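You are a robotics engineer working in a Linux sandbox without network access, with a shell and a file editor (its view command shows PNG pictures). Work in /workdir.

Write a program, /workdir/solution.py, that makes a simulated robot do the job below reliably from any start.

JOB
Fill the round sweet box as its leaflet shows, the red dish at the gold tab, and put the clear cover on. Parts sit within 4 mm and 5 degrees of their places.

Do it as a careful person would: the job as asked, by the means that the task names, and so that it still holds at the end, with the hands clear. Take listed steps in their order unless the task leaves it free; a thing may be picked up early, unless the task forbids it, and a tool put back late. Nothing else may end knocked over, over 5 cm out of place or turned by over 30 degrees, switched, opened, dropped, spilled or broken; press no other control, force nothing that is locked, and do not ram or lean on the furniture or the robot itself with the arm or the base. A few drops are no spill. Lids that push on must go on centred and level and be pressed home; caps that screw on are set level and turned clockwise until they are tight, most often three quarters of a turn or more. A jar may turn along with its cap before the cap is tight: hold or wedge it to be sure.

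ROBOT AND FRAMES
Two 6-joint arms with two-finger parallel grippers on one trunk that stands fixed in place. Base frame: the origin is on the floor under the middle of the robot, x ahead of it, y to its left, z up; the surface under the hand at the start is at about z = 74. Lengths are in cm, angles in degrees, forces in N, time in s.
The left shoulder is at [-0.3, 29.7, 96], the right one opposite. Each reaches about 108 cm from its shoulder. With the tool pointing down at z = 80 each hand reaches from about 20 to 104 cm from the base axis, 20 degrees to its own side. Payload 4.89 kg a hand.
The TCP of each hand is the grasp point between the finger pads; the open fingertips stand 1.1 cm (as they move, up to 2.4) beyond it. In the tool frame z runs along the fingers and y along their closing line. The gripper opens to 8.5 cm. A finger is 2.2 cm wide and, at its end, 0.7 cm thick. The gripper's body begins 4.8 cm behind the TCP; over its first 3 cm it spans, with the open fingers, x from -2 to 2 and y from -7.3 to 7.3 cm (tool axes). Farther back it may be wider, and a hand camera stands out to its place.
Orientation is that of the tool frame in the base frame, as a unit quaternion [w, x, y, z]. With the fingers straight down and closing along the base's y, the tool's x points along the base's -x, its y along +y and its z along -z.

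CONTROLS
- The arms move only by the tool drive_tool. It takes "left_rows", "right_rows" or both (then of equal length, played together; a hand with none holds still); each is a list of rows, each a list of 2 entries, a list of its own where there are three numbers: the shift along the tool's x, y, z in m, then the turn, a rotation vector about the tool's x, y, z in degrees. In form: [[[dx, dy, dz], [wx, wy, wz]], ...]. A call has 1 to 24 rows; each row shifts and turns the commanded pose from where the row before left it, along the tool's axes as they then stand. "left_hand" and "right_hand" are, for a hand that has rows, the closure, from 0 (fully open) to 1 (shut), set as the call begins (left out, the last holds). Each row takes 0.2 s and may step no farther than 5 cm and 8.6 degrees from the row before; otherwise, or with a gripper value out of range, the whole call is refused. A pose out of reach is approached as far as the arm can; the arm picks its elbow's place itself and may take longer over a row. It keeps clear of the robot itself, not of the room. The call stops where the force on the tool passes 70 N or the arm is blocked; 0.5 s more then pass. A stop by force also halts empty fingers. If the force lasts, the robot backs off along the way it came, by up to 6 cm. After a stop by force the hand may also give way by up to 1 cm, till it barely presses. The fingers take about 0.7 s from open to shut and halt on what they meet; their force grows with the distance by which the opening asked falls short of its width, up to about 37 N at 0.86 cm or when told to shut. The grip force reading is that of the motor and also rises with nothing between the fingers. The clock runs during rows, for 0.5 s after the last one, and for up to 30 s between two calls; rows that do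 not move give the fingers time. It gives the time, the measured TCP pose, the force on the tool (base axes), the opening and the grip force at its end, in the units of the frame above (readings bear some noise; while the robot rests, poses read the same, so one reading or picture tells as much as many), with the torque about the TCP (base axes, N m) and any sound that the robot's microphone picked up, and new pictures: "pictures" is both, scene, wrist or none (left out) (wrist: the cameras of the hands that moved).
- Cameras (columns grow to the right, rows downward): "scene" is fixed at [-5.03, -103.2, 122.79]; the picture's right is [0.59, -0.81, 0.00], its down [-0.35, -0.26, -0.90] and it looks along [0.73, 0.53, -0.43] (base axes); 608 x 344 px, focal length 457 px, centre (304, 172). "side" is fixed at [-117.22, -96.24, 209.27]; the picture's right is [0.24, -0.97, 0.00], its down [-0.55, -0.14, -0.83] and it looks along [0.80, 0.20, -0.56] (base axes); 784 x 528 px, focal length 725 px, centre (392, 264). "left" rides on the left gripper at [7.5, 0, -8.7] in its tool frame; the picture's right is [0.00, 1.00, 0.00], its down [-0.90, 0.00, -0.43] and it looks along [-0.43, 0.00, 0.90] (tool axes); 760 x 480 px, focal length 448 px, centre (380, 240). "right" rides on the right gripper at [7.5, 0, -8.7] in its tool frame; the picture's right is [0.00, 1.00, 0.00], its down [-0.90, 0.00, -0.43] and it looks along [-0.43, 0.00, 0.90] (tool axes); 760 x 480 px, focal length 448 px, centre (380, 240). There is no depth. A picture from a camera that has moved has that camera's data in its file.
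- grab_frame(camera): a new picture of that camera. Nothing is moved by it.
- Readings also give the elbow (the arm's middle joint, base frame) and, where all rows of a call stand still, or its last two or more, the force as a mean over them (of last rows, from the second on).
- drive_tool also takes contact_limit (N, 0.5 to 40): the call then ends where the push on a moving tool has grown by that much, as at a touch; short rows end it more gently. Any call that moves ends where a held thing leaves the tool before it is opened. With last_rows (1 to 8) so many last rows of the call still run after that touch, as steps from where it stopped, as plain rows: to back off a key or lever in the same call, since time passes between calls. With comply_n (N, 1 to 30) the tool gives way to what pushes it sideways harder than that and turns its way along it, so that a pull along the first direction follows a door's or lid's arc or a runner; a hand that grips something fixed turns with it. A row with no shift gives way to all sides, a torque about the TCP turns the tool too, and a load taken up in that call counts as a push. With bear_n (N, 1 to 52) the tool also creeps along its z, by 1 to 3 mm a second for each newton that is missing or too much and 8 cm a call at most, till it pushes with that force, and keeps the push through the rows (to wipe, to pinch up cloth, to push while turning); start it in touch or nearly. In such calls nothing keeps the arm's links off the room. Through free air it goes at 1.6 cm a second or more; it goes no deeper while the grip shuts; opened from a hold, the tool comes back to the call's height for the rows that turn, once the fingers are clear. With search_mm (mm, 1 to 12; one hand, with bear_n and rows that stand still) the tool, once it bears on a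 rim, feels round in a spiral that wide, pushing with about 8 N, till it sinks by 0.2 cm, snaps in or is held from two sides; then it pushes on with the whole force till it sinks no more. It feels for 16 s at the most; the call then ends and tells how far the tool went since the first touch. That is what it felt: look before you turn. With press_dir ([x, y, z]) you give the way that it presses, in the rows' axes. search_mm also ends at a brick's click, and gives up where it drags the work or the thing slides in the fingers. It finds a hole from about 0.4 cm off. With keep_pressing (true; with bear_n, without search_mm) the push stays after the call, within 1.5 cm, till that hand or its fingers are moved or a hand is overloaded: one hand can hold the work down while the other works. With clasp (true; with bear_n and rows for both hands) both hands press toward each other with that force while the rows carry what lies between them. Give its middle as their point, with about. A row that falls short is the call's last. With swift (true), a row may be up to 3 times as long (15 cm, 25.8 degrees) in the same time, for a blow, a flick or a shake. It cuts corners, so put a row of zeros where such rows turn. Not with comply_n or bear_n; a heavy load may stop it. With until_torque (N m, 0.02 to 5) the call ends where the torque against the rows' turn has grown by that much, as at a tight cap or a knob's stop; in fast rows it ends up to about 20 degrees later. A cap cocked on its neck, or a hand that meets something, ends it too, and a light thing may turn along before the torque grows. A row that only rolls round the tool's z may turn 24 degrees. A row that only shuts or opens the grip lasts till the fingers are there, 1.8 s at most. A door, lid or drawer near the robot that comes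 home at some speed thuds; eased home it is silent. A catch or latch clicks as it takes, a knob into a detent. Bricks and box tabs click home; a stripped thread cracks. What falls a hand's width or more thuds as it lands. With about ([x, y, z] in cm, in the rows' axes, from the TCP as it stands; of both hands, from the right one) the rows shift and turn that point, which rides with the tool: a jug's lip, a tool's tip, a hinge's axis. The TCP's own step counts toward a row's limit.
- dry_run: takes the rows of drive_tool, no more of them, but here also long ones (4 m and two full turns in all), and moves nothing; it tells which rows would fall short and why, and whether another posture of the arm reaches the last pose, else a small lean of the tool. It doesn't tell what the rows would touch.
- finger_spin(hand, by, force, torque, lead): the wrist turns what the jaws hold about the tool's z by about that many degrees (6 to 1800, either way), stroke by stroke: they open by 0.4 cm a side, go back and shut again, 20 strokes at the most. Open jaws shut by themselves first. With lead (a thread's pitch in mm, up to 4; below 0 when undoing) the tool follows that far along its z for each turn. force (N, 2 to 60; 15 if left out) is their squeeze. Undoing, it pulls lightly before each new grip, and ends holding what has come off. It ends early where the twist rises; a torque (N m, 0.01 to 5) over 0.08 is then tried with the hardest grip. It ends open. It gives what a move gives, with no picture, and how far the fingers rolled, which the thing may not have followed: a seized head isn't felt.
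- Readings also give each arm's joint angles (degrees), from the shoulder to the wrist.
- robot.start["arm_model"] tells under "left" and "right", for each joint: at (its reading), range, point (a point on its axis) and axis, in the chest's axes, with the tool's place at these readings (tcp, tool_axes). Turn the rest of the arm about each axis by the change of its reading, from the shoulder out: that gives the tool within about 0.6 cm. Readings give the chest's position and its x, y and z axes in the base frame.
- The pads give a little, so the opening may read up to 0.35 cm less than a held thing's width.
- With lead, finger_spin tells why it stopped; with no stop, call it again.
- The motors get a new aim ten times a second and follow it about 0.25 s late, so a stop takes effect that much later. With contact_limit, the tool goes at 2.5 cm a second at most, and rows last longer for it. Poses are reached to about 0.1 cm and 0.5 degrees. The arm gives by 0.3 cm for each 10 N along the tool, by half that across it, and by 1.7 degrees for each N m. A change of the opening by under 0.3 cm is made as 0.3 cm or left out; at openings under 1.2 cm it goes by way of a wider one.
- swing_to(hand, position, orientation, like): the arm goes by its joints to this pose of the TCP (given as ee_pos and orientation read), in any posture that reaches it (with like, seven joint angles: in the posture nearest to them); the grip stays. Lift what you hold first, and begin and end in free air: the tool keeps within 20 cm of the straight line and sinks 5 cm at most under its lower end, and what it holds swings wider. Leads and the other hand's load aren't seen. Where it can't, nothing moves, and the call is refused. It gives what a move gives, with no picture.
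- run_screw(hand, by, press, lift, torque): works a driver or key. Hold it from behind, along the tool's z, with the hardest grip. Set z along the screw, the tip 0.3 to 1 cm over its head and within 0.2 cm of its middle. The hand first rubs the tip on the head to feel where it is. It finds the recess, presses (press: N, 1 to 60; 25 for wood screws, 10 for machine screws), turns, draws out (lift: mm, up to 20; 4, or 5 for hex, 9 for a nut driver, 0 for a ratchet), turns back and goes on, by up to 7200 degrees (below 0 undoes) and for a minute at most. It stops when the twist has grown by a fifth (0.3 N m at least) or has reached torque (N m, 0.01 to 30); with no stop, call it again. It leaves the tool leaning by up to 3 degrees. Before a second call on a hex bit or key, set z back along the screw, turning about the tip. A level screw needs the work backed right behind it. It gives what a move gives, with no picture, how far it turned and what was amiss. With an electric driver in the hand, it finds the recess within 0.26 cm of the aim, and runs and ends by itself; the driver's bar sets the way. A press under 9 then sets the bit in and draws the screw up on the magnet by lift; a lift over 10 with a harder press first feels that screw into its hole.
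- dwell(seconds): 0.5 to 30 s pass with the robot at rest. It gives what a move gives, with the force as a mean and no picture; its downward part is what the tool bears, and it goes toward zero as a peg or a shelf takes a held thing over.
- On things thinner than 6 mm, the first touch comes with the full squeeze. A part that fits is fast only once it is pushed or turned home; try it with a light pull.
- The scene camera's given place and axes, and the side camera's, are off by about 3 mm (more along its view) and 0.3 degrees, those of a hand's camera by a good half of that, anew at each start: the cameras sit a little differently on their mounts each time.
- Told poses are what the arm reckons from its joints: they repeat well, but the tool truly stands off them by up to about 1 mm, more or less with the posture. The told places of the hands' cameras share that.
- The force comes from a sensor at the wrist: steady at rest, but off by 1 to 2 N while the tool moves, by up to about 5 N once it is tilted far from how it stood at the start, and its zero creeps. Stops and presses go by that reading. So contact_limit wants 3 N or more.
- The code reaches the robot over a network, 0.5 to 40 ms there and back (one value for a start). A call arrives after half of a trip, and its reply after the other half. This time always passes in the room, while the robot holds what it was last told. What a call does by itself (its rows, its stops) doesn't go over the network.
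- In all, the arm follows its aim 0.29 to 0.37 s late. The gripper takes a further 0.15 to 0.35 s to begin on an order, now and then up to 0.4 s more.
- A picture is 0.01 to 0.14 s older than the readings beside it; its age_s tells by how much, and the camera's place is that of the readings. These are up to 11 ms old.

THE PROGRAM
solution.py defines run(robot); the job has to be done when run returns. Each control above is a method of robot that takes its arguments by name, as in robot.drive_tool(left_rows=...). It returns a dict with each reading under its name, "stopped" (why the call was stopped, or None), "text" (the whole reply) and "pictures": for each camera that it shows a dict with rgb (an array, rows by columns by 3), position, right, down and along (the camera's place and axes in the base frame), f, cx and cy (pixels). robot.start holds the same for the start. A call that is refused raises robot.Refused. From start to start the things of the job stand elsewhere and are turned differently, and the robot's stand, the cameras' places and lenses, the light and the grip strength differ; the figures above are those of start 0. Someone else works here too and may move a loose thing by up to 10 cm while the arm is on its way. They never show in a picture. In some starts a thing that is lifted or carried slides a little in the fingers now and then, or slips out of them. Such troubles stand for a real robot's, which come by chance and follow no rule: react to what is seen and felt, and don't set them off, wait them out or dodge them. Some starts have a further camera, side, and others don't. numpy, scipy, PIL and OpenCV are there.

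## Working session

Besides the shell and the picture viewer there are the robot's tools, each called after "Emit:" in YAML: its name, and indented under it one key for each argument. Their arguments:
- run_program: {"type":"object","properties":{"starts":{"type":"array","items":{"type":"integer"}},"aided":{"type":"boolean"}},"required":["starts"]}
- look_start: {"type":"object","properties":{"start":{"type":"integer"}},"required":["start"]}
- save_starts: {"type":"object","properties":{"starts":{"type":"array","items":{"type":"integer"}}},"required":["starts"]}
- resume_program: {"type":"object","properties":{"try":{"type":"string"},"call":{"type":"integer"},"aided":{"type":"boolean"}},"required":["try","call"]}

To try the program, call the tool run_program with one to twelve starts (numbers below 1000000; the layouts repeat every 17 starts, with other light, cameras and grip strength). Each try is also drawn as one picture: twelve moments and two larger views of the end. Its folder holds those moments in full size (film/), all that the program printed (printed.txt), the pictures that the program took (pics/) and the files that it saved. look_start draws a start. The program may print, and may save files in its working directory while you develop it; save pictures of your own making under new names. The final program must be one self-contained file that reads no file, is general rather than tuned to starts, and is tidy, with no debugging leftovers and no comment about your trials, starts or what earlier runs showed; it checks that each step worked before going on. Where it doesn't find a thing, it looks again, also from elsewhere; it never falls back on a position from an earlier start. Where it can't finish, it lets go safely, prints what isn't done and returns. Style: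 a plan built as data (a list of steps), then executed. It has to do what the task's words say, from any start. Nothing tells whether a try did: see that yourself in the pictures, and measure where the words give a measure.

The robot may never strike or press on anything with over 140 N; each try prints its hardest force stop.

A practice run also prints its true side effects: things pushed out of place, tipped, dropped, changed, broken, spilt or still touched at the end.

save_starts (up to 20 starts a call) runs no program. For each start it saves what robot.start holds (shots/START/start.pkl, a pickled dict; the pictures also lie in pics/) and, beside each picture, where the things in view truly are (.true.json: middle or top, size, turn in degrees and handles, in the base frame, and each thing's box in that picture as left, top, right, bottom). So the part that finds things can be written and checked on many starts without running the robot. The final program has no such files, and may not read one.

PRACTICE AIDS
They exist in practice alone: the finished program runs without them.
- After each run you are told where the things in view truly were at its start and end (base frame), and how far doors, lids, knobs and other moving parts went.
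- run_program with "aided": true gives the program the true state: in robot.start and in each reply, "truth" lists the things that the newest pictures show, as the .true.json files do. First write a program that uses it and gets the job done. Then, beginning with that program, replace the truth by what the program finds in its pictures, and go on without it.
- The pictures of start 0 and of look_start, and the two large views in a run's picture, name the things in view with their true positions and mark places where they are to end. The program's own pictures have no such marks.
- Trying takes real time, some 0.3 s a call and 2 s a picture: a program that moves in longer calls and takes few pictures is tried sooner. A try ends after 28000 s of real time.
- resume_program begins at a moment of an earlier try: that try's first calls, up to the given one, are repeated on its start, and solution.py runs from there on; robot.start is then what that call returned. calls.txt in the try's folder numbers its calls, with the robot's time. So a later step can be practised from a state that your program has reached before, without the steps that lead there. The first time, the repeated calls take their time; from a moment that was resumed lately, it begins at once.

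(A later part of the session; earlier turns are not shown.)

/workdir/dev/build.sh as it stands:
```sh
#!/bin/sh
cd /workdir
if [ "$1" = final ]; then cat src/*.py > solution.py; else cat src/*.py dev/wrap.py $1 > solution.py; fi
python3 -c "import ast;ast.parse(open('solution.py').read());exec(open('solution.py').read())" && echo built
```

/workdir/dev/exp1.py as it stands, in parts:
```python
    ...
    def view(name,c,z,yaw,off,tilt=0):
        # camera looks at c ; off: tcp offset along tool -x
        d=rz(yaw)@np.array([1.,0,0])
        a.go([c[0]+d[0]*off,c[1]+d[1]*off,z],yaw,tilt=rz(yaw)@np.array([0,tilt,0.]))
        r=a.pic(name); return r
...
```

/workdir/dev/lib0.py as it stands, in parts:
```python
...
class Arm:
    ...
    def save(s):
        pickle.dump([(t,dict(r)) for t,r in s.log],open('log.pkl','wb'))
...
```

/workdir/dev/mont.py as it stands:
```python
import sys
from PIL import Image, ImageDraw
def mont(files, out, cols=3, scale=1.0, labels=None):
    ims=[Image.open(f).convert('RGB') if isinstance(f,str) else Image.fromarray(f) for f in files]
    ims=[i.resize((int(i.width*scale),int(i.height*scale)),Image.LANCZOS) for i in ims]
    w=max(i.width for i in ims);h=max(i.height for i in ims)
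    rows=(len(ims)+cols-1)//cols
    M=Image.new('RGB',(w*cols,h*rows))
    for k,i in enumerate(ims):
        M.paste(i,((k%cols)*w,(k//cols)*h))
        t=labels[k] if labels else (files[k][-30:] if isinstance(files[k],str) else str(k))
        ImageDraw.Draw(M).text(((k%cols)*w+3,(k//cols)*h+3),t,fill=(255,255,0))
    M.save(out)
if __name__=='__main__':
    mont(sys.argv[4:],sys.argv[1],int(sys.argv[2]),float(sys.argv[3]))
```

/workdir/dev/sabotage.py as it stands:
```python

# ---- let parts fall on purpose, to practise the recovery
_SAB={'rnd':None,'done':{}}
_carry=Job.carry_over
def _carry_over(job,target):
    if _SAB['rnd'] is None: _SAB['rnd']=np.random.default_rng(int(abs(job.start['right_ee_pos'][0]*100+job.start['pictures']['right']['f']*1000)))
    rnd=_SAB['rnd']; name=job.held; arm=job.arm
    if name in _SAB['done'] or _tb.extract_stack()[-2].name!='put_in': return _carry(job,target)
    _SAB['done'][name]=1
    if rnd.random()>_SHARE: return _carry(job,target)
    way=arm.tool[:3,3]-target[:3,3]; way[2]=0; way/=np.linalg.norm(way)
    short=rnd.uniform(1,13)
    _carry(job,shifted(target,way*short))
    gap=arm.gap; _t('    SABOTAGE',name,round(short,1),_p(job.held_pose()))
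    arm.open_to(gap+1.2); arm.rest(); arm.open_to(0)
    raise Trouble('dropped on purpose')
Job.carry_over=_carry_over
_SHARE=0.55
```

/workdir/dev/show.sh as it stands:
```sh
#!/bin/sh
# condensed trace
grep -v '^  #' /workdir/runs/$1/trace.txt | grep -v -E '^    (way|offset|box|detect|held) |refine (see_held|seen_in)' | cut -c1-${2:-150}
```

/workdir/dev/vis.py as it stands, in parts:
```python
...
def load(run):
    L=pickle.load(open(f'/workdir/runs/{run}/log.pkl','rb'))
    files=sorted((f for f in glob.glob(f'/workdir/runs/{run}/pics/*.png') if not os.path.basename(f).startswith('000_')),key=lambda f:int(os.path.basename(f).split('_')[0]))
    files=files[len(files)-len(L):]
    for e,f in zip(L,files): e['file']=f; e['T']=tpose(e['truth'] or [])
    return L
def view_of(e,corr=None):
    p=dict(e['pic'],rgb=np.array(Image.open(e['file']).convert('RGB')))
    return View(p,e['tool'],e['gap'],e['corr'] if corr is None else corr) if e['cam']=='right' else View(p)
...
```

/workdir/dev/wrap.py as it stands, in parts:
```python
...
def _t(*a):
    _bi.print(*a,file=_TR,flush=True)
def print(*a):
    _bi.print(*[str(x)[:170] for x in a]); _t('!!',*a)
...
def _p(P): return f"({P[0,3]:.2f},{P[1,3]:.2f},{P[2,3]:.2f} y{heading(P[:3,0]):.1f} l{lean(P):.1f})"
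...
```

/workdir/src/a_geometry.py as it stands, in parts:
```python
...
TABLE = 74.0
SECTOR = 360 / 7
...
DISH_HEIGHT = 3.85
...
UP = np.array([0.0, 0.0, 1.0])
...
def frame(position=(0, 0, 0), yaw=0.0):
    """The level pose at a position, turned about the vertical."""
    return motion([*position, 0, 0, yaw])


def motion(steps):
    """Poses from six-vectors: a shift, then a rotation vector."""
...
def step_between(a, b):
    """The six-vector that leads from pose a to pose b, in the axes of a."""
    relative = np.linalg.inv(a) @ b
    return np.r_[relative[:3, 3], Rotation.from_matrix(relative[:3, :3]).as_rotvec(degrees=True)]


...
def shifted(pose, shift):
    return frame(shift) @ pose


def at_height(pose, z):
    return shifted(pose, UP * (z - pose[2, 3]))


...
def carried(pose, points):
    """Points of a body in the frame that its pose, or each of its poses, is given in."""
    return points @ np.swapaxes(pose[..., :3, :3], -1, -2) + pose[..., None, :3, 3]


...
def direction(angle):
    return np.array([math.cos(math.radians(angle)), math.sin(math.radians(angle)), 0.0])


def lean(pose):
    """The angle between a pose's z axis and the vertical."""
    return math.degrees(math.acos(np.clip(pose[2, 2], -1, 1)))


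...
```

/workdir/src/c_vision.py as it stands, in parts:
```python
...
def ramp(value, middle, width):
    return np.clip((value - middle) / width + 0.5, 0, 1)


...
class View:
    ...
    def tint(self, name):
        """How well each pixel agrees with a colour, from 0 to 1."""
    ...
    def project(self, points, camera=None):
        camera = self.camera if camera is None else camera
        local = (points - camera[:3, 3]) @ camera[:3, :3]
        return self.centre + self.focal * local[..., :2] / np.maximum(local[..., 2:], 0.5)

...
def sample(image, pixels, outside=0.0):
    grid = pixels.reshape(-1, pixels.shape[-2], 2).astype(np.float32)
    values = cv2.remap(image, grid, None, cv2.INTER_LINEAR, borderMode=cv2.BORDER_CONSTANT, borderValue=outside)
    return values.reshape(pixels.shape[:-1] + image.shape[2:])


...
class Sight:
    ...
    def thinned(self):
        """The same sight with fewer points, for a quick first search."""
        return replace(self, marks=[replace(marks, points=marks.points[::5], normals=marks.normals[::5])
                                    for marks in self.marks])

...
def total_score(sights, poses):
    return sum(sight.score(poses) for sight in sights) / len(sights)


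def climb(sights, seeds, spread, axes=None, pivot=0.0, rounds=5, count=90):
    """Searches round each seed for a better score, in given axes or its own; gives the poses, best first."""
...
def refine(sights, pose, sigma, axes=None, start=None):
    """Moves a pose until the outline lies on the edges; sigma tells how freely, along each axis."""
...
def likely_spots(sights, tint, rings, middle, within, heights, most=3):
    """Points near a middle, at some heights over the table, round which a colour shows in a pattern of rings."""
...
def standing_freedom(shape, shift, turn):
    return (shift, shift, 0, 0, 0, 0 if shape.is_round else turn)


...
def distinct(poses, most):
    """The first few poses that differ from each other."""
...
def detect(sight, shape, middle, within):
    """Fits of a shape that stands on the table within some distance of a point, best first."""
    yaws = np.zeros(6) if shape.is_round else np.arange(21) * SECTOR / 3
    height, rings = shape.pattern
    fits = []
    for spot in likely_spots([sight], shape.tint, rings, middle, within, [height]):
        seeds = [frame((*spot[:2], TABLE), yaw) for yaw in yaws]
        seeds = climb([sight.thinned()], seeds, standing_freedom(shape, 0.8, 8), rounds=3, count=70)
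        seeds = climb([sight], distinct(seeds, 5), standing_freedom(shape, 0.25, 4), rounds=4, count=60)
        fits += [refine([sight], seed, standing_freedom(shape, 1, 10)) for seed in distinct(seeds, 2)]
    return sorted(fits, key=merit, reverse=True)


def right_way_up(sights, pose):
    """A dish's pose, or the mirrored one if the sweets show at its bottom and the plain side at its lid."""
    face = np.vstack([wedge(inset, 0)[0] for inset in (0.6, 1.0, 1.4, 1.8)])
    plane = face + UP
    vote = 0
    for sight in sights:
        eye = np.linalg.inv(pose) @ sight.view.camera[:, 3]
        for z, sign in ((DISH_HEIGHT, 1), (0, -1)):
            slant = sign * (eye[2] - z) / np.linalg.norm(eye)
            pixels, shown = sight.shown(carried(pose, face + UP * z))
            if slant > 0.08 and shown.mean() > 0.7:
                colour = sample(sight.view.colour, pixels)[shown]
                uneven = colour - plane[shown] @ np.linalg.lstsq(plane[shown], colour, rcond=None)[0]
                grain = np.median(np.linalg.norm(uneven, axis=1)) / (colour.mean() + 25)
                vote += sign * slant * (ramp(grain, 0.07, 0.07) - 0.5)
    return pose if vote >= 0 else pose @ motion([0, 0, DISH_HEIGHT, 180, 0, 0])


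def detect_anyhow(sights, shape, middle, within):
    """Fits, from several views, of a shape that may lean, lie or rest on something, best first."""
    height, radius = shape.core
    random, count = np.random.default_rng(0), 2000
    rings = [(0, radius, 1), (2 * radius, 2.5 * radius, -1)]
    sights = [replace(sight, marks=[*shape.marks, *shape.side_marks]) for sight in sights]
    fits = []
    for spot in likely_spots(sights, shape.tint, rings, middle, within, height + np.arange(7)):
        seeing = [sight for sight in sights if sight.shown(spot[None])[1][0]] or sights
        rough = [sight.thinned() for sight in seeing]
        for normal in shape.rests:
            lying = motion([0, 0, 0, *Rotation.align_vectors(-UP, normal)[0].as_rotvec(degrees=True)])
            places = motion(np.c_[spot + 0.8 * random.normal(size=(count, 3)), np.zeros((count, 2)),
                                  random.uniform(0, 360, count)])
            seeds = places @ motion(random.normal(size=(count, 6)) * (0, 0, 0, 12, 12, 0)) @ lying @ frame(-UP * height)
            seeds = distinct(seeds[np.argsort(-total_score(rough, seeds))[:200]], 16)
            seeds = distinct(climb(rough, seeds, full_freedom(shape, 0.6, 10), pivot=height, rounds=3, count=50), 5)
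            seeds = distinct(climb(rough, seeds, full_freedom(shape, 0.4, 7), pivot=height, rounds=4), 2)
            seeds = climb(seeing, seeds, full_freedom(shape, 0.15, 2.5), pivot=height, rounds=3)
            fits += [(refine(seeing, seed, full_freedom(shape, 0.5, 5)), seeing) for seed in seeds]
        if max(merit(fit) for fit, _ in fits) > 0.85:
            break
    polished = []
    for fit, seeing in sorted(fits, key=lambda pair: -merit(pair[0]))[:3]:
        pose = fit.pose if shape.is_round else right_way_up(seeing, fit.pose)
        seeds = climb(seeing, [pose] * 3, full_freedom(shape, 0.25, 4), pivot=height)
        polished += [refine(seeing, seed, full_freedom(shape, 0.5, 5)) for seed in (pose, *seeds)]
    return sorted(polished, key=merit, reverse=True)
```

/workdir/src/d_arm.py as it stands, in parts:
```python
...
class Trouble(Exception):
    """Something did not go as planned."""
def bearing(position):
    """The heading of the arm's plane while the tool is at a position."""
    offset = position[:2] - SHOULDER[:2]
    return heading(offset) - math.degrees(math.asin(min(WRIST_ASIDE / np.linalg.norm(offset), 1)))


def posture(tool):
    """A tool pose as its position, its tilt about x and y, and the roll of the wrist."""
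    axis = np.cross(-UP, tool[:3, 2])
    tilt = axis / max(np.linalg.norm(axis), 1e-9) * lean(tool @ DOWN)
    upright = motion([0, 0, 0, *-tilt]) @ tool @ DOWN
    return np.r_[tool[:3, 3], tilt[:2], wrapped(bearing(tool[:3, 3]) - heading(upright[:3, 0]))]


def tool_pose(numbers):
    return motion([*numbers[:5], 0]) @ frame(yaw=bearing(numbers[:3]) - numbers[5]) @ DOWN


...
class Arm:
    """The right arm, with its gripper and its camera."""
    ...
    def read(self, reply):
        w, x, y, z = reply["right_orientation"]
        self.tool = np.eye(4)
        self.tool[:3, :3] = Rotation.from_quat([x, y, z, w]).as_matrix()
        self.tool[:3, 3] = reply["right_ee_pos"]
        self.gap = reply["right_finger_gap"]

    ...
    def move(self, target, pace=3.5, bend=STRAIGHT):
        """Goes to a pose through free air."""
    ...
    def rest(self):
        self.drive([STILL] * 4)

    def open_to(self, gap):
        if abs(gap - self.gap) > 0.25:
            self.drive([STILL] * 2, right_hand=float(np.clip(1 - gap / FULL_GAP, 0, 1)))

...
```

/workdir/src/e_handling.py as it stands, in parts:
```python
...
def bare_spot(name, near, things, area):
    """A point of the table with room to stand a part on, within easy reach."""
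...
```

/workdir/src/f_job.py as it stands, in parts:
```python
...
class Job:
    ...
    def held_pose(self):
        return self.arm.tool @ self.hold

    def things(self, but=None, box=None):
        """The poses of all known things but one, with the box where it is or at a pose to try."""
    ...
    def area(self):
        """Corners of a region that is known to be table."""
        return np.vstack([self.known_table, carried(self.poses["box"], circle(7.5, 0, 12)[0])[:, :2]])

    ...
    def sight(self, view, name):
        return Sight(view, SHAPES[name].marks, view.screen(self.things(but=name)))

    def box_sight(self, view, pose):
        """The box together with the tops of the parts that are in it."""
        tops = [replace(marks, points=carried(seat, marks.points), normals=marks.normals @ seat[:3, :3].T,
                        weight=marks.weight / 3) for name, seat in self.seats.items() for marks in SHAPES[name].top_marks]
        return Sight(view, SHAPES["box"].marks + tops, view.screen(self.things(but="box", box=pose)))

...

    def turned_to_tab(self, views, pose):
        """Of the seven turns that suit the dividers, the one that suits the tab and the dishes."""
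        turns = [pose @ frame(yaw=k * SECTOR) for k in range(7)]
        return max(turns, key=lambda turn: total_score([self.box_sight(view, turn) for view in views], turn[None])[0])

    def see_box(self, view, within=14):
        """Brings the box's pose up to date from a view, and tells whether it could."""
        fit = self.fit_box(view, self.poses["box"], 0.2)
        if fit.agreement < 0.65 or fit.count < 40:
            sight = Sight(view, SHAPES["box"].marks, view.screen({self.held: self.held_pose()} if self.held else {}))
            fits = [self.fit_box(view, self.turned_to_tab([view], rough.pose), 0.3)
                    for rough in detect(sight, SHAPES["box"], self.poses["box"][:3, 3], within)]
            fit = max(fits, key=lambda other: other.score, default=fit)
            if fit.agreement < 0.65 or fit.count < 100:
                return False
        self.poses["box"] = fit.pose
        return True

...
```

```bash
cd /workdir && python3 - <<'E'
def sub(f,a,b,n=1):
    s=open(f).read(); assert s.count(a)>=1,(f,a); open(f,'w').write(s.replace(a,b) if n==0 else s.replace(a,b,n))
def between(f,a,b,new):
    s=open(f).read(); i=s.index(a); j=s.index(b,i) if b else len(s); open(f,'w').write(s[:i]+new+s[j:])
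f='src/c_vision.py'
between(f,"    yaws = np.zeros(6)","    return sorted(fits, key=merit",'''    yaws = np.zeros(6) if shape.is_round else np.arange(28) * SECTOR / 4
    height, rings = shape.pattern
    fits = []
    for spot in likely_spots([sight], shape.tint, rings, middle, within, [height]):
        seeds = [frame((*spot[:2], TABLE), yaw) for yaw in yaws]
        seeds = climb([sight.thinned()], seeds, standing_freedom(shape, 0.6, 5), rounds=3, count=160)
        seeds = climb([sight], seeds[:8], standing_freedom(shape, 0.3, 4), rounds=4, count=70)
        fits += [refine([sight], seed, standing_freedom(shape, 1, 10)) for seed in distinct(seeds, 3)]
        if max(map(merit, fits)) > 0.95:
            break
''')
f='src/f_job.py'
between(f,"    def turned_to_tab","    def see_box",'''    def turned_to_tab(self, views, pose):
        """Of the seven turns that suit the dividers, the one that suits the tab and the dishes, else the nearest."""
        def worth(turn):
            change = abs(step_between(self.poses["box"], turn)[5])
            return total_score([self.box_sight(view, turn) for view in views], turn[None])[0] - change / 1e4

        return max((pose @ frame(yaw=k * SECTOR) for k in range(7)), key=worth)

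''')
E
cat > dev/sab2.py <<'E'

# ---- harder cases: pot and cover always fall; some parts are laid on their sides; a wrong righting
_carry2=Job.carry_over
def _carry_over2(job,target):
    name=job.held; arm=job.arm
    if name in _SAB['done'] or _tb.extract_stack()[-2].name!='put_in': return _carry(job,target)
    if _SAB['rnd'] is None: _SAB['rnd']=np.random.default_rng(int(abs(job.start['right_ee_pos'][0]*100+job.start['pictures']['right']['f']*1000)))
    rnd=_SAB['rnd']; _SAB['done'][name]=1
    if name=='cover' or (name=='pot' and rnd.random()<.3):
        way=arm.tool[:3,3]-target[:3,3]; way[2]=0; way/=np.linalg.norm(way)
        _carry(job,shifted(target,way*rnd.uniform(1,16)))
    elif name=='pot' or name in ('purple','green'):
        spot=bare_spot(name,job.poses['box'][:2,3]+(0,25),job.things(but=name),job.area())
        _carry(job,at_height(shifted(arm.tool,np.r_[spot,0]-arm.tool[:3,3]),arm.tool[2,3]))
        n=posture(arm.tool); n[2]+=1; n[5]=rnd.uniform(-160,160); arm.move(tool_pose(n))
        ax=np.cross(-UP,direction(bearing(arm.tool[:3,3])+rnd.uniform(-50,50))); n[3:5]=ax[:2]*rnd.uniform(55,65); arm.move(tool_pose(n))
        _SAB['flip']=name=='green'
    else: return _carry(job,target)
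    _t('    SABOTAGE',name,_p(job.held_pose()))
    arm.open_to(arm.gap+2); arm.rest(); arm.move(arm.tool@frame(-UP*6)); arm.open_to(0)
    raise Trouble('dropped on purpose')
Job.carry_over=_carry_over2
_pick=Job.pick
def _pick2(job,name):
    if _SAB.get('flip') and 60<lean(job.poses[name])<120:
        _SAB['flip']=False; job.poses[name]=job.poses[name]@motion([0,0,DISH_HEIGHT,180,0,0]); _t('    SABOTAGE flip')
    return _pick(job,name)
Job.pick=_pick2
E
dev/build.sh "dev/sabotage.py dev/sab2.py"
```

```text
built
```

Emit:
run_program:
  starts: [11,12,14]
  aided: true

```text
start 11: the program ran to its end; ended at 964 s after 401 calls; force stops 0; side effects: none; picture: runs/012_start11/film.png
truly, at the start (base frame, cm): round enamel box middle [63.6, -52.7, 75.1], turned -132.0 degrees; red sweet dish middle [41.2, -66.0, 75.9], turned -6.0 degrees; orange sweet dish middle [76.0, -19.9, 75.9], turned -112.0 degrees; yellow sweet dish middle [87.0, -50.4, 75.9], turned 118.0 degrees; green sweet dish middle [69.7, -31.4, 75.9], turned 131.0 degrees; blue sweet dish middle [27.6, -74.3, 75.9], turned -117.0 degrees; purple sweet dish middle [89.1, -37.6, 75.9], turned 56.0 degrees; pink sweet dish middle [80.2, -34.7, 75.9], turned -130.0 degrees; white centre pot middle [49.9, -37.5, 76.6], turned -65.0 degrees; clear cover middle [50.9, -83.3, 78.3], turned -43.0 degrees; spray bottle trigger middle [14.5, -103.5, 102.5], turned to -0.0 degrees (shut 0.0, open 20.0); spray bottle middle [17.7, -105.4, 93.5], turned -30.0 degrees
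truly, at the end (base frame, cm): round enamel box middle [63.6, -52.7, 75.1], turned -132.0 degrees; red sweet dish middle [59.5, -49.1, 76.6], turned -132.0 degrees; orange sweet dish middle [58.0, -54.4, 76.6], turned -81.0 degrees; yellow sweet dish middle [61.2, -58.8, 76.6], turned -29.0 degrees; green sweet dish middle [66.7, -59.2, 76.6], turned 23.0 degrees; blue sweet dish middle [70.4, -55.2, 76.6], turned 74.0 degrees; purple sweet dish middle [69.5, -49.6, 76.6], turned 125.0 degrees; pink sweet dish middle [64.7, -46.9, 76.6], turned 177.0 degrees; white centre pot middle [64.3, -53.3, 77.3], turned -63.0 degrees; clear cover middle [64.3, -53.3, 79.0], turned -45.0 degrees; sweet box leaflet middle [91.5, -70.8, 87.3], turned -134.0 degrees
truly, parts that move: spray bottle trigger turns from 0 (shut) to 20 (open) degrees: -0 at the start, -0 to -0 on the way, -0 at the end
put the purple dish in: dropped on purpose
put the purple dish in: stopped in row 6 (right hand): the held thing left the tool; the commanded pose is now the measured one
put the blue dish in: stopped in row 7 (right hand): the held thing left the tool; the commanded pose is now the measured one
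put the green dish in: dropped on purpose
put the pot in the middle: dropped on purpose
put the cover on: dropped on purpose
The box is filled and covered.

start 12: the program ran to its end; ended at 289 s after 141 calls; force stops 0; side effects: none; picture: runs/012_start12/film.png
truly, at the start (base frame, cm): round enamel box middle [61.7, -57.6, 75.1], turned -137.0 degrees; red sweet dish middle [40.1, -50.9, 75.9], turned 54.0 degrees; orange sweet dish middle [72.4, -25.5, 75.9], turned -128.0 degrees; yellow sweet dish middle [86.7, -46.8, 75.9], turned -161.0 degrees; green sweet dish middle [62.7, -32.6, 75.9], turned -68.0 degrees; blue sweet dish middle [34.7, -60.1, 75.9], turned -54.0 degrees; purple sweet dish middle [86.3, -30.8, 75.9], turned -86.0 degrees; pink sweet dish middle [72.0, -39.9, 75.9], turned -147.0 degrees; white centre pot middle [88.3, -17.9, 76.6], turned -117.0 degrees; clear cover middle [43.9, -77.4, 78.3], turned -134.0 degrees; spray bottle trigger middle [14.5, -103.5, 102.5], turned to -0.0 degrees (shut 0.0, open 20.0); price scale plug middle [4.5, -83.3, 89.0], turned -45.0 degrees; spray bottle middle [17.7, -105.4, 93.5], turned -30.0 degrees; price scale cord middle [-5.1, -78.8, 81.2]
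truly, at the end (base frame, cm): round enamel box middle [61.7, -57.6, 75.1], turned -137.0 degrees; red sweet dish middle [57.9, -53.7, 76.6], turned -137.0 degrees; orange sweet dish middle [55.9, -58.9, 76.6], turned -86.0 degrees; yellow sweet dish middle [58.7, -63.6, 76.6], turned -34.0 degrees; green sweet dish middle [62.7, -32.6, 75.9], turned -68.0 degrees; blue sweet dish middle [34.7, -60.1, 75.9], turned -54.0 degrees; purple sweet dish middle [76.4, -43.1, 75.9], turned 13.0 degrees; pink sweet dish middle [63.3, -51.9, 76.6], turned 172.0 degrees; white centre pot middle [88.3, -17.9, 76.6], turned -117.0 degrees; clear cover middle [43.9, -77.4, 78.3], turned -134.0 degrees
truly, parts that move: spray bottle trigger turns from 0 (shut) to 20 (open) degrees: -0 at the start, -0 to -0 on the way, -0 at the end
put the purple dish in: dropped on purpose
put the purple dish in: a pose is out of reach
put the purple dish in: a pose is out of reach
put the purple dish in: a pose is out of reach
put the purple dish in: a pose is out of reach
put the purple dish in: a pose is out of reach
put the purple dish in: a pose is out of reach
Not done: put the purple dish in; put the blue dish in; put the green dish in; check the ring of dishes; put the pot in the middle; put the cover on; take the hand away

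start 14: the program ran to its end; ended at 698 s after 300 calls; force stops 0; side effects: none; picture: runs/012_start14/film.png
truly, at the start (base frame, cm): round enamel box middle [66.0, -57.2, 75.1], turned -134.0 degrees; red sweet dish middle [43.1, -58.9, 75.9], turned 48.0 degrees; orange sweet dish middle [86.2, -22.8, 75.9], turned -71.0 degrees; yellow sweet dish middle [87.8, -48.1, 75.9], turned -174.0 degrees; green sweet dish middle [68.4, -27.6, 75.9], turned 177.0 degrees; blue sweet dish middle [24.6, -73.5, 75.9], turned 176.0 degrees; purple sweet dish middle [96.6, -27.9, 75.9], turned -94.0 degrees; pink sweet dish middle [59.2, -38.6, 75.9], turned -166.0 degrees; white centre pot middle [81.9, -11.2, 76.6], turned 115.0 degrees; clear cover middle [45.8, -80.0, 78.3], turned -139.0 degrees; sweet box leaflet middle [87.5, -75.1, 87.3], turned -139.0 degrees
truly, at the end (base frame, cm): round enamel box middle [66.0, -57.2, 75.1], turned -134.0 degrees; red sweet dish middle [62.1, -53.4, 76.6], turned -134.0 degrees; orange sweet dish middle [60.3, -58.6, 76.6], turned -83.0 degrees; yellow sweet dish middle [63.2, -63.2, 76.6], turned -32.0 degrees; green sweet dish middle [68.8, -63.8, 76.6], turned 20.0 degrees; blue sweet dish middle [72.7, -59.8, 76.6], turned 71.0 degrees; purple sweet dish middle [72.0, -54.4, 76.6], turned 123.0 degrees; pink sweet dish middle [67.2, -51.4, 76.6], turned 174.0 degrees; white centre pot middle [66.6, -57.8, 77.3], turned -22.0 degrees; clear cover middle [66.5, -57.9, 79.0], turned -138.0 degrees; sweet box leaflet middle [87.5, -75.1, 87.3], turned -139.0 degrees
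put the purple dish in: dropped on purpose
put the green dish in: dropped on purpose
put the pot in the middle: dropped on purpose
put the cover on: dropped on purpose
The box is filled and covered.
```

```bash
cd /workdir && for s in 11 14; do dev/show.sh 012_start$s | sed -n '/purple dish in cpu/,$p' | grep -v -E 'grip 0 pitch 0 lean 0|^==|refine pick.* l0.0|dropped on' | sed 's/SABOTAGE/SAB/' | cut -c1-135; echo; done; grep -A22 'dropped on' runs/012_start12/trace.txt | cut -c1-170
```

```text
    SAB purple (85.89,-40.46,82.17 y-99.5 l56.8)
    anyhow purple (90.10,-35.09,76.02 y22.2 l91.1) s0.59 a0.90 n72 centre [ 89.4 -33.3  76. ] true ([89.0, -33.9, 76.6], 90)
    anyhow purple (88.39,-31.96,76.55 y21.0 l90.5) s0.54 a0.82 n254 centre [ 89.1 -33.8  76.5] true ([89.0, -33.9, 76.6], 90)
    grasp purple grip 3 pitch 90 lean 27
      refine pick (88.27,-32.13,76.72 y22.3 l90.2) s0.53 a0.45 n60
    anyhow purple (82.52,-40.13,77.66 y11.6 l179.1) s0.60 a0.80 n186 centre [ 82.5 -40.1  75.7] true ([82.3, -40.1, 75.9], 180)
    grasp purple grip 3 pitch 135 lean 44
      refine pick (82.56,-40.14,77.69 y12.0 l179.0) s0.48 a0.24 n14
    anyhow purple (82.04,-41.34,76.55 y-14.8 l89.1) s0.51 a0.66 n203 centre [ 82.5 -39.5  76.6] true ([82.4, -39.5, 76.6], 90)
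    grasp purple grip 3 pitch 90 lean 27
      refine pick (81.99,-41.37,76.43 y-14.6 l88.8) s0.51 a0.63 n86
    anyhow purple (82.42,-41.09,74.03 y-27.9 l0.5) s0.63 a0.82 n311 centre [ 82.4 -41.1  76. ] true ([82.2, -41.1, 75.9], 0)
    grasp purple grip 0 pitch 0 lean 1
      refine pick (82.42,-41.12,74.00 y-27.7 l0.5) s0.71 a0.93 n125
!! put the purple dish in: stopped in row 6 (right hand): the held thing left the tool; the commanded pose is now the measured one
    anyhow purple (82.78,-41.09,74.04 y-27.1 l0.4) s0.67 a0.81 n323 centre [ 82.8 -41.1  76. ] true ([82.6, -41.1, 75.9], 0)
      refine pick (82.73,-41.05,74.05 y-27.3 l0.4) s0.72 a0.86 n115
!! put the blue dish in: stopped in row 7 (right hand): the held thing left the tool; the commanded pose is now the measured one
    anyhow blue (27.81,-74.38,74.12 y153.4 l0.7) s0.67 a0.88 n371 centre [ 27.8 -74.4  76. ] true ([27.7, -74.3, 75.9], 0)
    grasp blue grip 0 pitch 0 lean 1
      refine pick (27.81,-74.33,74.06 y153.3 l0.7) s0.70 a0.76 n102
    SAB green (70.88,-27.97,82.14 y-28.5 l55.1)
    anyhow green (72.09,-26.52,74.06 y-42.2 l1.5) s0.74 a0.80 n344 centre [ 72.  -26.5  76. ] true ([71.9, -26.5, 75.9], 0)
    anyhow green (72.13,-26.51,74.06 y-42.0 l1.9) s0.70 a0.75 n314 centre [ 72.1 -26.5  76. ] true ([71.9, -26.5, 75.9], 0)
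    grasp green grip 0 pitch 0 lean 2
      refine pick (72.10,-26.49,74.06 y-41.6 l1.9) s0.79 a0.70 n94
    SAB pot (54.63,-42.59,79.24 y0.1 l0.0)
    anyhow pot (54.63,-43.48,74.53 y-172.1 l8.3) s0.77 a0.95 n324 centre [ 54.5 -43.1  77.2] true ([54.4, -43.1, 77.0], 8)
    grasp pot grip 0 pitch 0 lean 8
      refine pick (54.60,-43.46,74.55 y-172.0 l8.6) s0.70 a0.82 n68
    SAB cover (62.30,-58.18,81.39 y-0.2 l0.2)
    anyhow cover (62.27,-58.52,77.12 y166.0 l17.6) s0.79 a0.85 n343 centre [ 61.7 -59.7  81.2] true ([61.6, -59.7, 81.2], 17)
    grasp cover grip 0 pitch 0 lean 18
      refine pick (62.24,-58.59,77.14 y165.9 l17.4) s0.72 a0.96 n96
!! The box is filled and covered.

    SAB purple (81.91,-39.96,82.62 y-122.5 l62.3)
    anyhow purple (84.33,-39.27,74.08 y-114.4 l1.4) s0.73 a0.83 n339 centre [ 84.3 -39.3  76. ] true ([84.4, -39.3, 75.9], 0)
    anyhow purple (84.26,-39.32,74.01 y-114.4 l0.2) s0.70 a0.88 n376 centre [ 84.3 -39.3  75.9] true ([84.4, -39.3, 75.9], 0)
      refine pick (84.23,-39.30,74.04 y-114.4 l0.2) s0.71 a0.89 n119
    SAB green (69.03,-37.51,82.61 y-23.4 l63.6)
    anyhow green (66.99,-38.71,74.03 y-86.4 l0.4) s0.76 a0.82 n363 centre [ 67.  -38.7  76. ] true ([67.1, -38.6, 75.9], 0)
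    anyhow green (66.97,-38.69,74.03 y-86.3 l0.2) s0.77 a0.82 n357 centre [ 67.  -38.7  76. ] true ([67.1, -38.6, 75.9], 0)
      refine pick (66.94,-38.71,74.03 y-86.5 l0.2) s0.76 a0.87 n116
    SAB pot (71.57,-33.30,83.33 y-103.7 l58.6)
    anyhow pot (70.01,-27.11,74.07 y-165.8 l0.9) s0.74 a0.96 n315 centre [ 70.  -27.1  76.7] true ([70.0, -27.1, 76.7], 0)
    anyhow pot (69.93,-27.14,74.08 y-131.4 l0.1) s0.76 a0.96 n324 centre [ 69.9 -27.1  76.7] true ([70.0, -27.1, 76.7], 0)
      refine pick (69.91,-27.15,74.06 y-131.4 l0.1) s0.72 a1.00 n53
    SAB cover (57.34,-67.65,79.91 y-0.0 l0.1)
    anyhow cover (58.33,-66.64,76.73 y79.7 l15.2) s0.77 a0.90 n368 centre [ 57.6 -67.5  80.9] true ([57.6, -67.4, 80.8], 15)
    grasp cover grip 0 pitch 0 lean 15
      refine pick (58.34,-66.68,76.73 y79.7 l15.2) s0.72 a0.96 n96
!! The box is filled and covered.

!! put the purple dish in: dropped on purpose
  #116 t263.5 n4  p[73.17, -35.12, 87.48] q6 117.8 F[0.6, 0.7, 1.5] g0.0 
  #117 t265.0 n2 {'right_hand': 0.8826291079812206} p[73.17, -35.12, 87.48] q6 117.8 F[0.4, 0.5, 1.3] g0.99 
  #118 t266.2 n6  p[73.16, -35.14, 92.4] q6 117.7 F[0.6, 1.4, 1.1] g0.99 
  #119 t267.1 n5  p[73.17, -35.14, 92.39] q6 117.7 F[0.9, 1.4, 0.9] g0.99 
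  #120 t267.9 n5  p[73.17, -35.14, 92.39] q6 117.7 F[0.4, 1.4, 1.1] g0.99 
!! put the purple dish in: a pose is out of reach
  #121 t269.4 n4  p[73.17, -35.14, 92.39] q6 117.7 F[0.6, 1.4, 1.1] g0.99 
  #122 t270.2 n5  p[73.17, -35.14, 92.39] q6 117.7 F[0.4, 1.7, 0.9] g0.99 
  #123 t271.1 n5  p[73.17, -35.14, 92.39] q6 117.7 F[0.5, 1.4, 1.3] g0.99 
  #124 t272.0 n5  p[73.17, -35.14, 92.39] q6 117.7 F[0.6, 1.6, 1.0] g0.99 
!! put the purple dish in: a pose is out of reach
  #125 t273.4 n4  p[73.17, -35.14, 92.39] q6 117.7 F[0.5, 1.5, 1.1] g0.99 
  #126 t274.3 n5  p[73.17, -35.14, 92.39] q6 117.7 F[0.5, 1.6, 1.1] g0.99 
  #127 t275.1 n5  p[73.17, -35.14, 92.39] q6 117.7 F[0.6, 1.4, 1.2] g0.99 
  #128 t276.0 n5  p[73.17, -35.14, 92.39] q6 117.7 F[0.6, 1.7, 0.8] g0.99 
!! put the purple dish in: a pose is out of reach
  #129 t277.4 n4  p[73.17, -35.14, 92.39] q6 117.7 F[0.5, 1.4, 1.2] g0.99 
  #130 t278.3 n5  p[73.17, -35.14, 92.39] q6 117.7 F[0.3, 1.2, 1.0] g0.99 
  #131 t279.1 n5  p[73.17, -35.14, 92.39] q6 117.7 F[0.6, 1.5, 1.2] g0.99 
  #132 t280.0 n5  p[73.17, -35.14, 92.39] q6 117.7 F[0.5, 1.7, 0.9] g0.99 
!! put the purple dish in: a pose is out of reach
  #133 t281.4 n4  p[73.17, -35.14, 92.39] q6 117.7 F[0.7, 1.3, 0.9] g0.99 
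```

```bash
cd /workdir && grep -B5 'dropped on' runs/012_start12/trace.txt | cut -c1-150; sed -n '118,120p' runs/012_start12/calls.txt | cut -c1-400; grep -A14 'grip 3 pitch 90' runs/012_start11/trace.txt | head -16 | cut -c1-170; cat > dev/t5.py <<'E'
exec(open('/workdir/dev/vis.py').read())
def crop(v,c,r,im=None,n=250):
    c=v.project(np.array(c,float)); k=n/2/r
    return cv2.warpAffine(np.clip(v.colour,0,255).astype(np.uint8) if im is None else im,np.float32([[k,0,n/2-c[0]*k],[0,k,n/2-c[1]*k]]),(n,n))
L=load('012_start11'); i=[i for i,e in enumerate(L) if 'examine' in e['where'] and 'purple' in e['doubtful']][0]
row=[crop(view_of(e),(89,-33.9,76.6),80) for e in L[i+3:i+6]]+[cv2.resize(np.clip(view_of(L[i+6]).colour,0,255).astype(np.uint8),(396,250))]
Image.fromarray(np.hstack(row)).save('/workdir/pics/a.png')
P=L[i+6]['poses']['purple']; print(P.round(2))
for e in L[i+3:i+6]: print(carried(np.linalg.inv(P),view_of(e).camera[None,:3,3])[0].round(1))
E
python3 dev/t5.py
```

```text
    SABOTAGE purple (78.63,-41.96,82.29 y-22.8 l59.3)
  #112 t257.1 n2 {'right_hand': 0.11384976525821588} p[76.44, -39.2, 84.39] q6 112.8 F[0.2, 0.8, 1.3] g7.59 
  #113 t258.6 n4  p[76.44, -39.2, 84.39] q6 112.8 F[0.5, 1.1, 0.9] g7.59 
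  #114 t260.2 n5  p[73.17, -35.11, 87.48] q6 117.7 F[0.6, 0.6, 1.4] g7.59 
  #115 t262.1 n2 {'right_hand': 1.0} p[73.17, -35.12, 87.48] q6 117.8 F[0.2, 0.7, 1.3] g0.0 
!! put the purple dish in: dropped on purpose
118 266.2 s drive_tool
119 267.1 s drive_tool
120 267.9 s drive_tool
    grasp purple grip 3 pitch 90 lean 27
  #134 t338.3 n22  p[89.11, -34.81, 91.42] q6 21.5 F[0.8, -1.2, -1.1] g8.48 
  #135 t343.4 n22  p[86.19, -34.94, 86.45] q6 -117.2 F[0.9, -1.4, -2.0] g8.48 
  #136 t344.9 n2 {'right_hand': 0.21126760563380276} p[86.19, -34.94, 86.45] q6 -117.2 F[1.1, -1.5, -2.0] g6.68 
  #137 t346.6 n5  p[86.12, -34.91, 82.79] q6 -117.1 F[0.3, -1.2, -2.0] g6.68 
  #138 t352.1 n24 {'contact_limit': 6} p[88.66, -33.87, 77.41] q6 -115.8 F[0.5, -1.7, -2.1] g6.68 
  #139 picture 38
      refine pick (88.27,-32.13,76.72 y22.3 l90.2) s0.53 a0.45 n60
  #140 t354.3 n2 {'right_hand': 1.0} p[88.69, -33.83, 77.42] q6 -115.8 F[0.6, -1.8, -2.3] g5.6 
    way [[0.0, -0.0], [0.0, 0.0]] 5.2
  #141 t356.8 n9  p[88.71, -33.81, 83.39] q6 -115.8 F[0.5, -1.2, -3.4] g5.6 
  #142 t359.9 n12  p[82.35, -40.15, 83.38] q6 -82.7 F[-4.2, 0.1, -0.9] g5.6 
  #143 t363.6 n15 {'contact_limit': 5} p[82.3, -40.12, 80.57] q6 -82.7 F[-4.5, -0.2, -0.1] g5.6 
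  #144 t366.8 n15 {'contact_limit': 5} p[82.39, -40.25, 78.36] q6 -82.8 F[-4.2, 0.1, 1.5] g5.6 stopped in row 14 (right hand): the force on the tool changed by as much as
  #145 t368.3 n2 {'right_hand': 0.16666666666666663} p[82.39, -40.26, 78.36] q6 -82.8 F[-4.6, -0.2, 0.6] g7.13 
--
[[ 8.300e-01 -4.200e-01  3.600e-01  8.839e+01]
 [ 3.200e-01 -1.700e-01 -9.300e-01 -3.196e+01]
 [ 4.500e-01  8.900e-01 -1.000e-02  7.655e+01]
 [ 0.000e+00  0.000e+00  0.000e+00  1.000e+00]]
[ 2.6 31.3 17.4]
[  5.5  29.5 -13. ]
[22.  21.4  4.4]
```

View /workdir/pics/a.png

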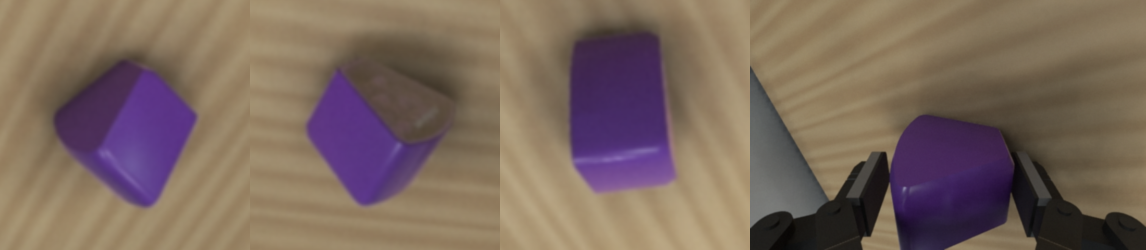

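```bash
cd /workdir && python3 - <<'E'
def sub(f,a,b,n=1):
    s=open(f).read(); assert s.count(a)>=1,(f,a); open(f,'w').write(s.replace(a,b) if n==0 else s.replace(a,b,n))
f='src/c_vision.py'
sub(f,"""def right_way_up(sights, pose):""","""def right_way_up(sights, pose, tint):""")
sub(f,"""                vote += sign * slant * (ramp(grain, 0.07, 0.07) - 0.5)
""","""                off_colour = (slant > 0.2) * (1 - sample(sight.view.tint(tint), pixels)[shown].mean())
                vote += sign * slant * (max(ramp(grain, 0.07, 0.07), off_colour) - 0.5)
""")
sub(f,"right_way_up(seeing, fit.pose)","right_way_up(seeing, fit.pose, shape.tint)")
E
cat > dev/probe.py <<'E'

def run(robot):
    arm=Arm(robot)
    def rows(target,n=8):
        a=posture(arm.tool); w=posture(target)-a
        P=[arm.tool]+[tool_pose(a+w*s) for s in np.linspace(0,1,n+1)[1:]]
        return [[(s[:3]/100).tolist(),s[3:].tolist()] for s in (step_between(p,q) for p,q in zip(P,P[1:]))]
    R=robot.dry_run(right_rows=rows(at_height(arm.tool,96.3),2)); _bi.print({k:str(v)[:400] for k,v in R.items()})
    _bi.print(robot.start['right_joint angles'],posture(arm.tool).round(1))
    arm.move(tool_pose(np.r_[62,-45,92,0,0,0]))
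    R=robot.dry_run(right_rows=rows(at_height(arm.tool,96.3),2)); _bi.print({k:str(v)[:300] for k,v in R.items()})
E
dev/build.sh dev/probe.py
```

```text
built
```

Emit:
resume_program:
  try: "012_start12"
  call: 119

```text
start 12: the program ran to its end; ended at 272 s after 3 calls; force stops 0; side effects: none; picture: runs/013_start12/film.png
truly, at the start (base frame, cm): round enamel box middle [61.7, -57.6, 75.1], turned -137.0 degrees; red sweet dish middle [40.1, -50.9, 75.9], turned 54.0 degrees; orange sweet dish middle [72.4, -25.5, 75.9], turned -128.0 degrees; yellow sweet dish middle [86.7, -46.8, 75.9], turned -161.0 degrees; green sweet dish middle [62.7, -32.6, 75.9], turned -68.0 degrees; blue sweet dish middle [34.7, -60.1, 75.9], turned -54.0 degrees; purple sweet dish middle [86.3, -30.8, 75.9], turned -86.0 degrees; pink sweet dish middle [72.0, -39.9, 75.9], turned -147.0 degrees; white centre pot middle [88.3, -17.9, 76.6], turned -117.0 degrees; clear cover middle [43.9, -77.4, 78.3], turned -134.0 degrees; spray bottle trigger middle [14.5, -103.5, 102.5], turned to -0.0 degrees (shut 0.0, open 20.0); price scale plug middle [4.5, -83.3, 89.0], turned -45.0 degrees; spray bottle middle [17.7, -105.4, 93.5], turned -30.0 degrees; price scale cord middle [-5.1, -78.8, 81.2]
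truly, at the end (base frame, cm): round enamel box middle [61.7, -57.6, 75.1], turned -137.0 degrees; red sweet dish middle [57.9, -53.7, 76.6], turned -137.0 degrees; orange sweet dish middle [55.9, -58.9, 76.6], turned -86.0 degrees; yellow sweet dish middle [58.7, -63.6, 76.6], turned -34.0 degrees; green sweet dish middle [62.7, -32.6, 75.9], turned -68.0 degrees; blue sweet dish middle [34.7, -60.1, 75.9], turned -54.0 degrees; purple sweet dish middle [76.4, -43.1, 75.9], turned 13.0 degrees; pink sweet dish middle [63.3, -51.9, 76.6], turned 172.0 degrees; white centre pot middle [88.3, -17.9, 76.6], turned -117.0 degrees; clear cover middle [43.9, -77.4, 78.3], turned -134.0 degrees; sweet box leaflet middle [74.7, -82.6, 87.3], turned -129.0 degrees
truly, parts that move: spray bottle trigger turns from 0 (shut) to 20 (open) degrees: -0 at the start, -0 to -0 on the way, -0 at the end
{'stopped': 'None', 'text': 'right hand would fall short: row 1, 2 (row 1: the arm would meet the other arm; short by 2.0 cm and 0.0 degrees; no clear posture reaches the last pose from here; it does with the tool turned by [10.0, 11.0, -3.0] degrees about the base axes)', 'right hand would fall short': 'row 1, 2 (row 1: the arm would meet the other arm; short by 2.0 cm and 0.0 degrees; no clear posture reaches the last pose from here; it does with the tool turned by [10.0, 11.0, -3.0] degrees about the base axes)', 'pictures': '{}'}
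[10.0, 37.6, 0.0, 105.1, 181.4, 139.3, 117.7] [ 73.2 -35.1  92.4 -46.7 -36.8 120.4]
{'stopped': 'None', 'text': 'every row is in reach', 'every row is in reach': '', 'pictures': '{}'}
```

```bash
cd /workdir && python3 - <<'E'
import pickle,glob,numpy as np
from PIL import Image
ims=[]
for d in sorted(glob.glob('shots/*/start.pkl'),key=lambda s:int(s.split('/')[1]))[:17]:
    s=pickle.load(open(d,'rb')); print(d.split('/')[1],s['left_ee_pos'],s['left_elbow'],s['right_ee_pos'],'side' in s['pictures'])
    if 'side' in s['pictures'] and len(ims)<2: ims.append(np.array(Image.fromarray(s['pictures']['side']['rgb']).resize((740,498))))
Image.fromarray(np.hstack(ims)).save('pics/a.png')
E
```

```text
0 [56.03, 1.39, 108.53] [18.11, 35.0, 136.11] [41.33, -50.56, 108.11] True
1 [38.31, -6.24, 108.57] [11.1, 36.29, 137.8] [46.08, -48.18, 107.09] True
2 [56.05, 0.62, 103.15] [19.09, 34.3, 135.69] [30.73, -75.04, 104.71] True
3 [46.79, -7.79, 105.59] [16.71, 32.51, 136.0] [29.22, -76.74, 106.24] True
4 [56.07, 0.04, 102.26] [19.61, 33.9, 135.48] [57.99, -54.79, 105.33] True
5 [60.43, 0.32, 98.24] [23.3, 32.72, 133.69] [43.68, -50.3, 98.75] True
6 [55.99, -2.29, 99.47] [21.09, 32.5, 134.61] [32.02, -77.0, 105.0] True
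7 [55.98, -2.42, 104.28] [20.31, 32.89, 135.01] [52.79, -54.16, 103.31] True
8 [56.01, -1.55, 102.35] [20.22, 33.18, 135.1] [30.49, -76.58, 98.13] True
9 [55.92, 3.72, 98.41] [18.9, 35.2, 135.9] [38.36, -88.17, 98.52] True
10 [56.04, -1.61, 97.78] [21.19, 32.61, 134.59] [45.0, -60.29, 106.9] True
11 [56.06, -0.3, 102.54] [19.6, 33.8, 135.42] [30.9, -77.82, 101.82] True
12 [55.67, -6.59, 102.86] [22.0, 30.7, 133.68] [32.08, -77.73, 101.76] True
13 [55.6, -6.79, 106.83] [21.59, 30.91, 133.9] [46.82, -45.25, 106.13] True
14 [56.05, 2.75, 104.34] [17.98, 35.4, 136.19] [59.92, -52.27, 102.54] True
15 [46.51, -9.14, 100.54] [17.91, 31.11, 135.29] [30.91, -77.54, 104.14] True
16 [56.03, -0.94, 102.94] [19.91, 33.49, 135.3] [36.39, -52.35, 103.53] True
```

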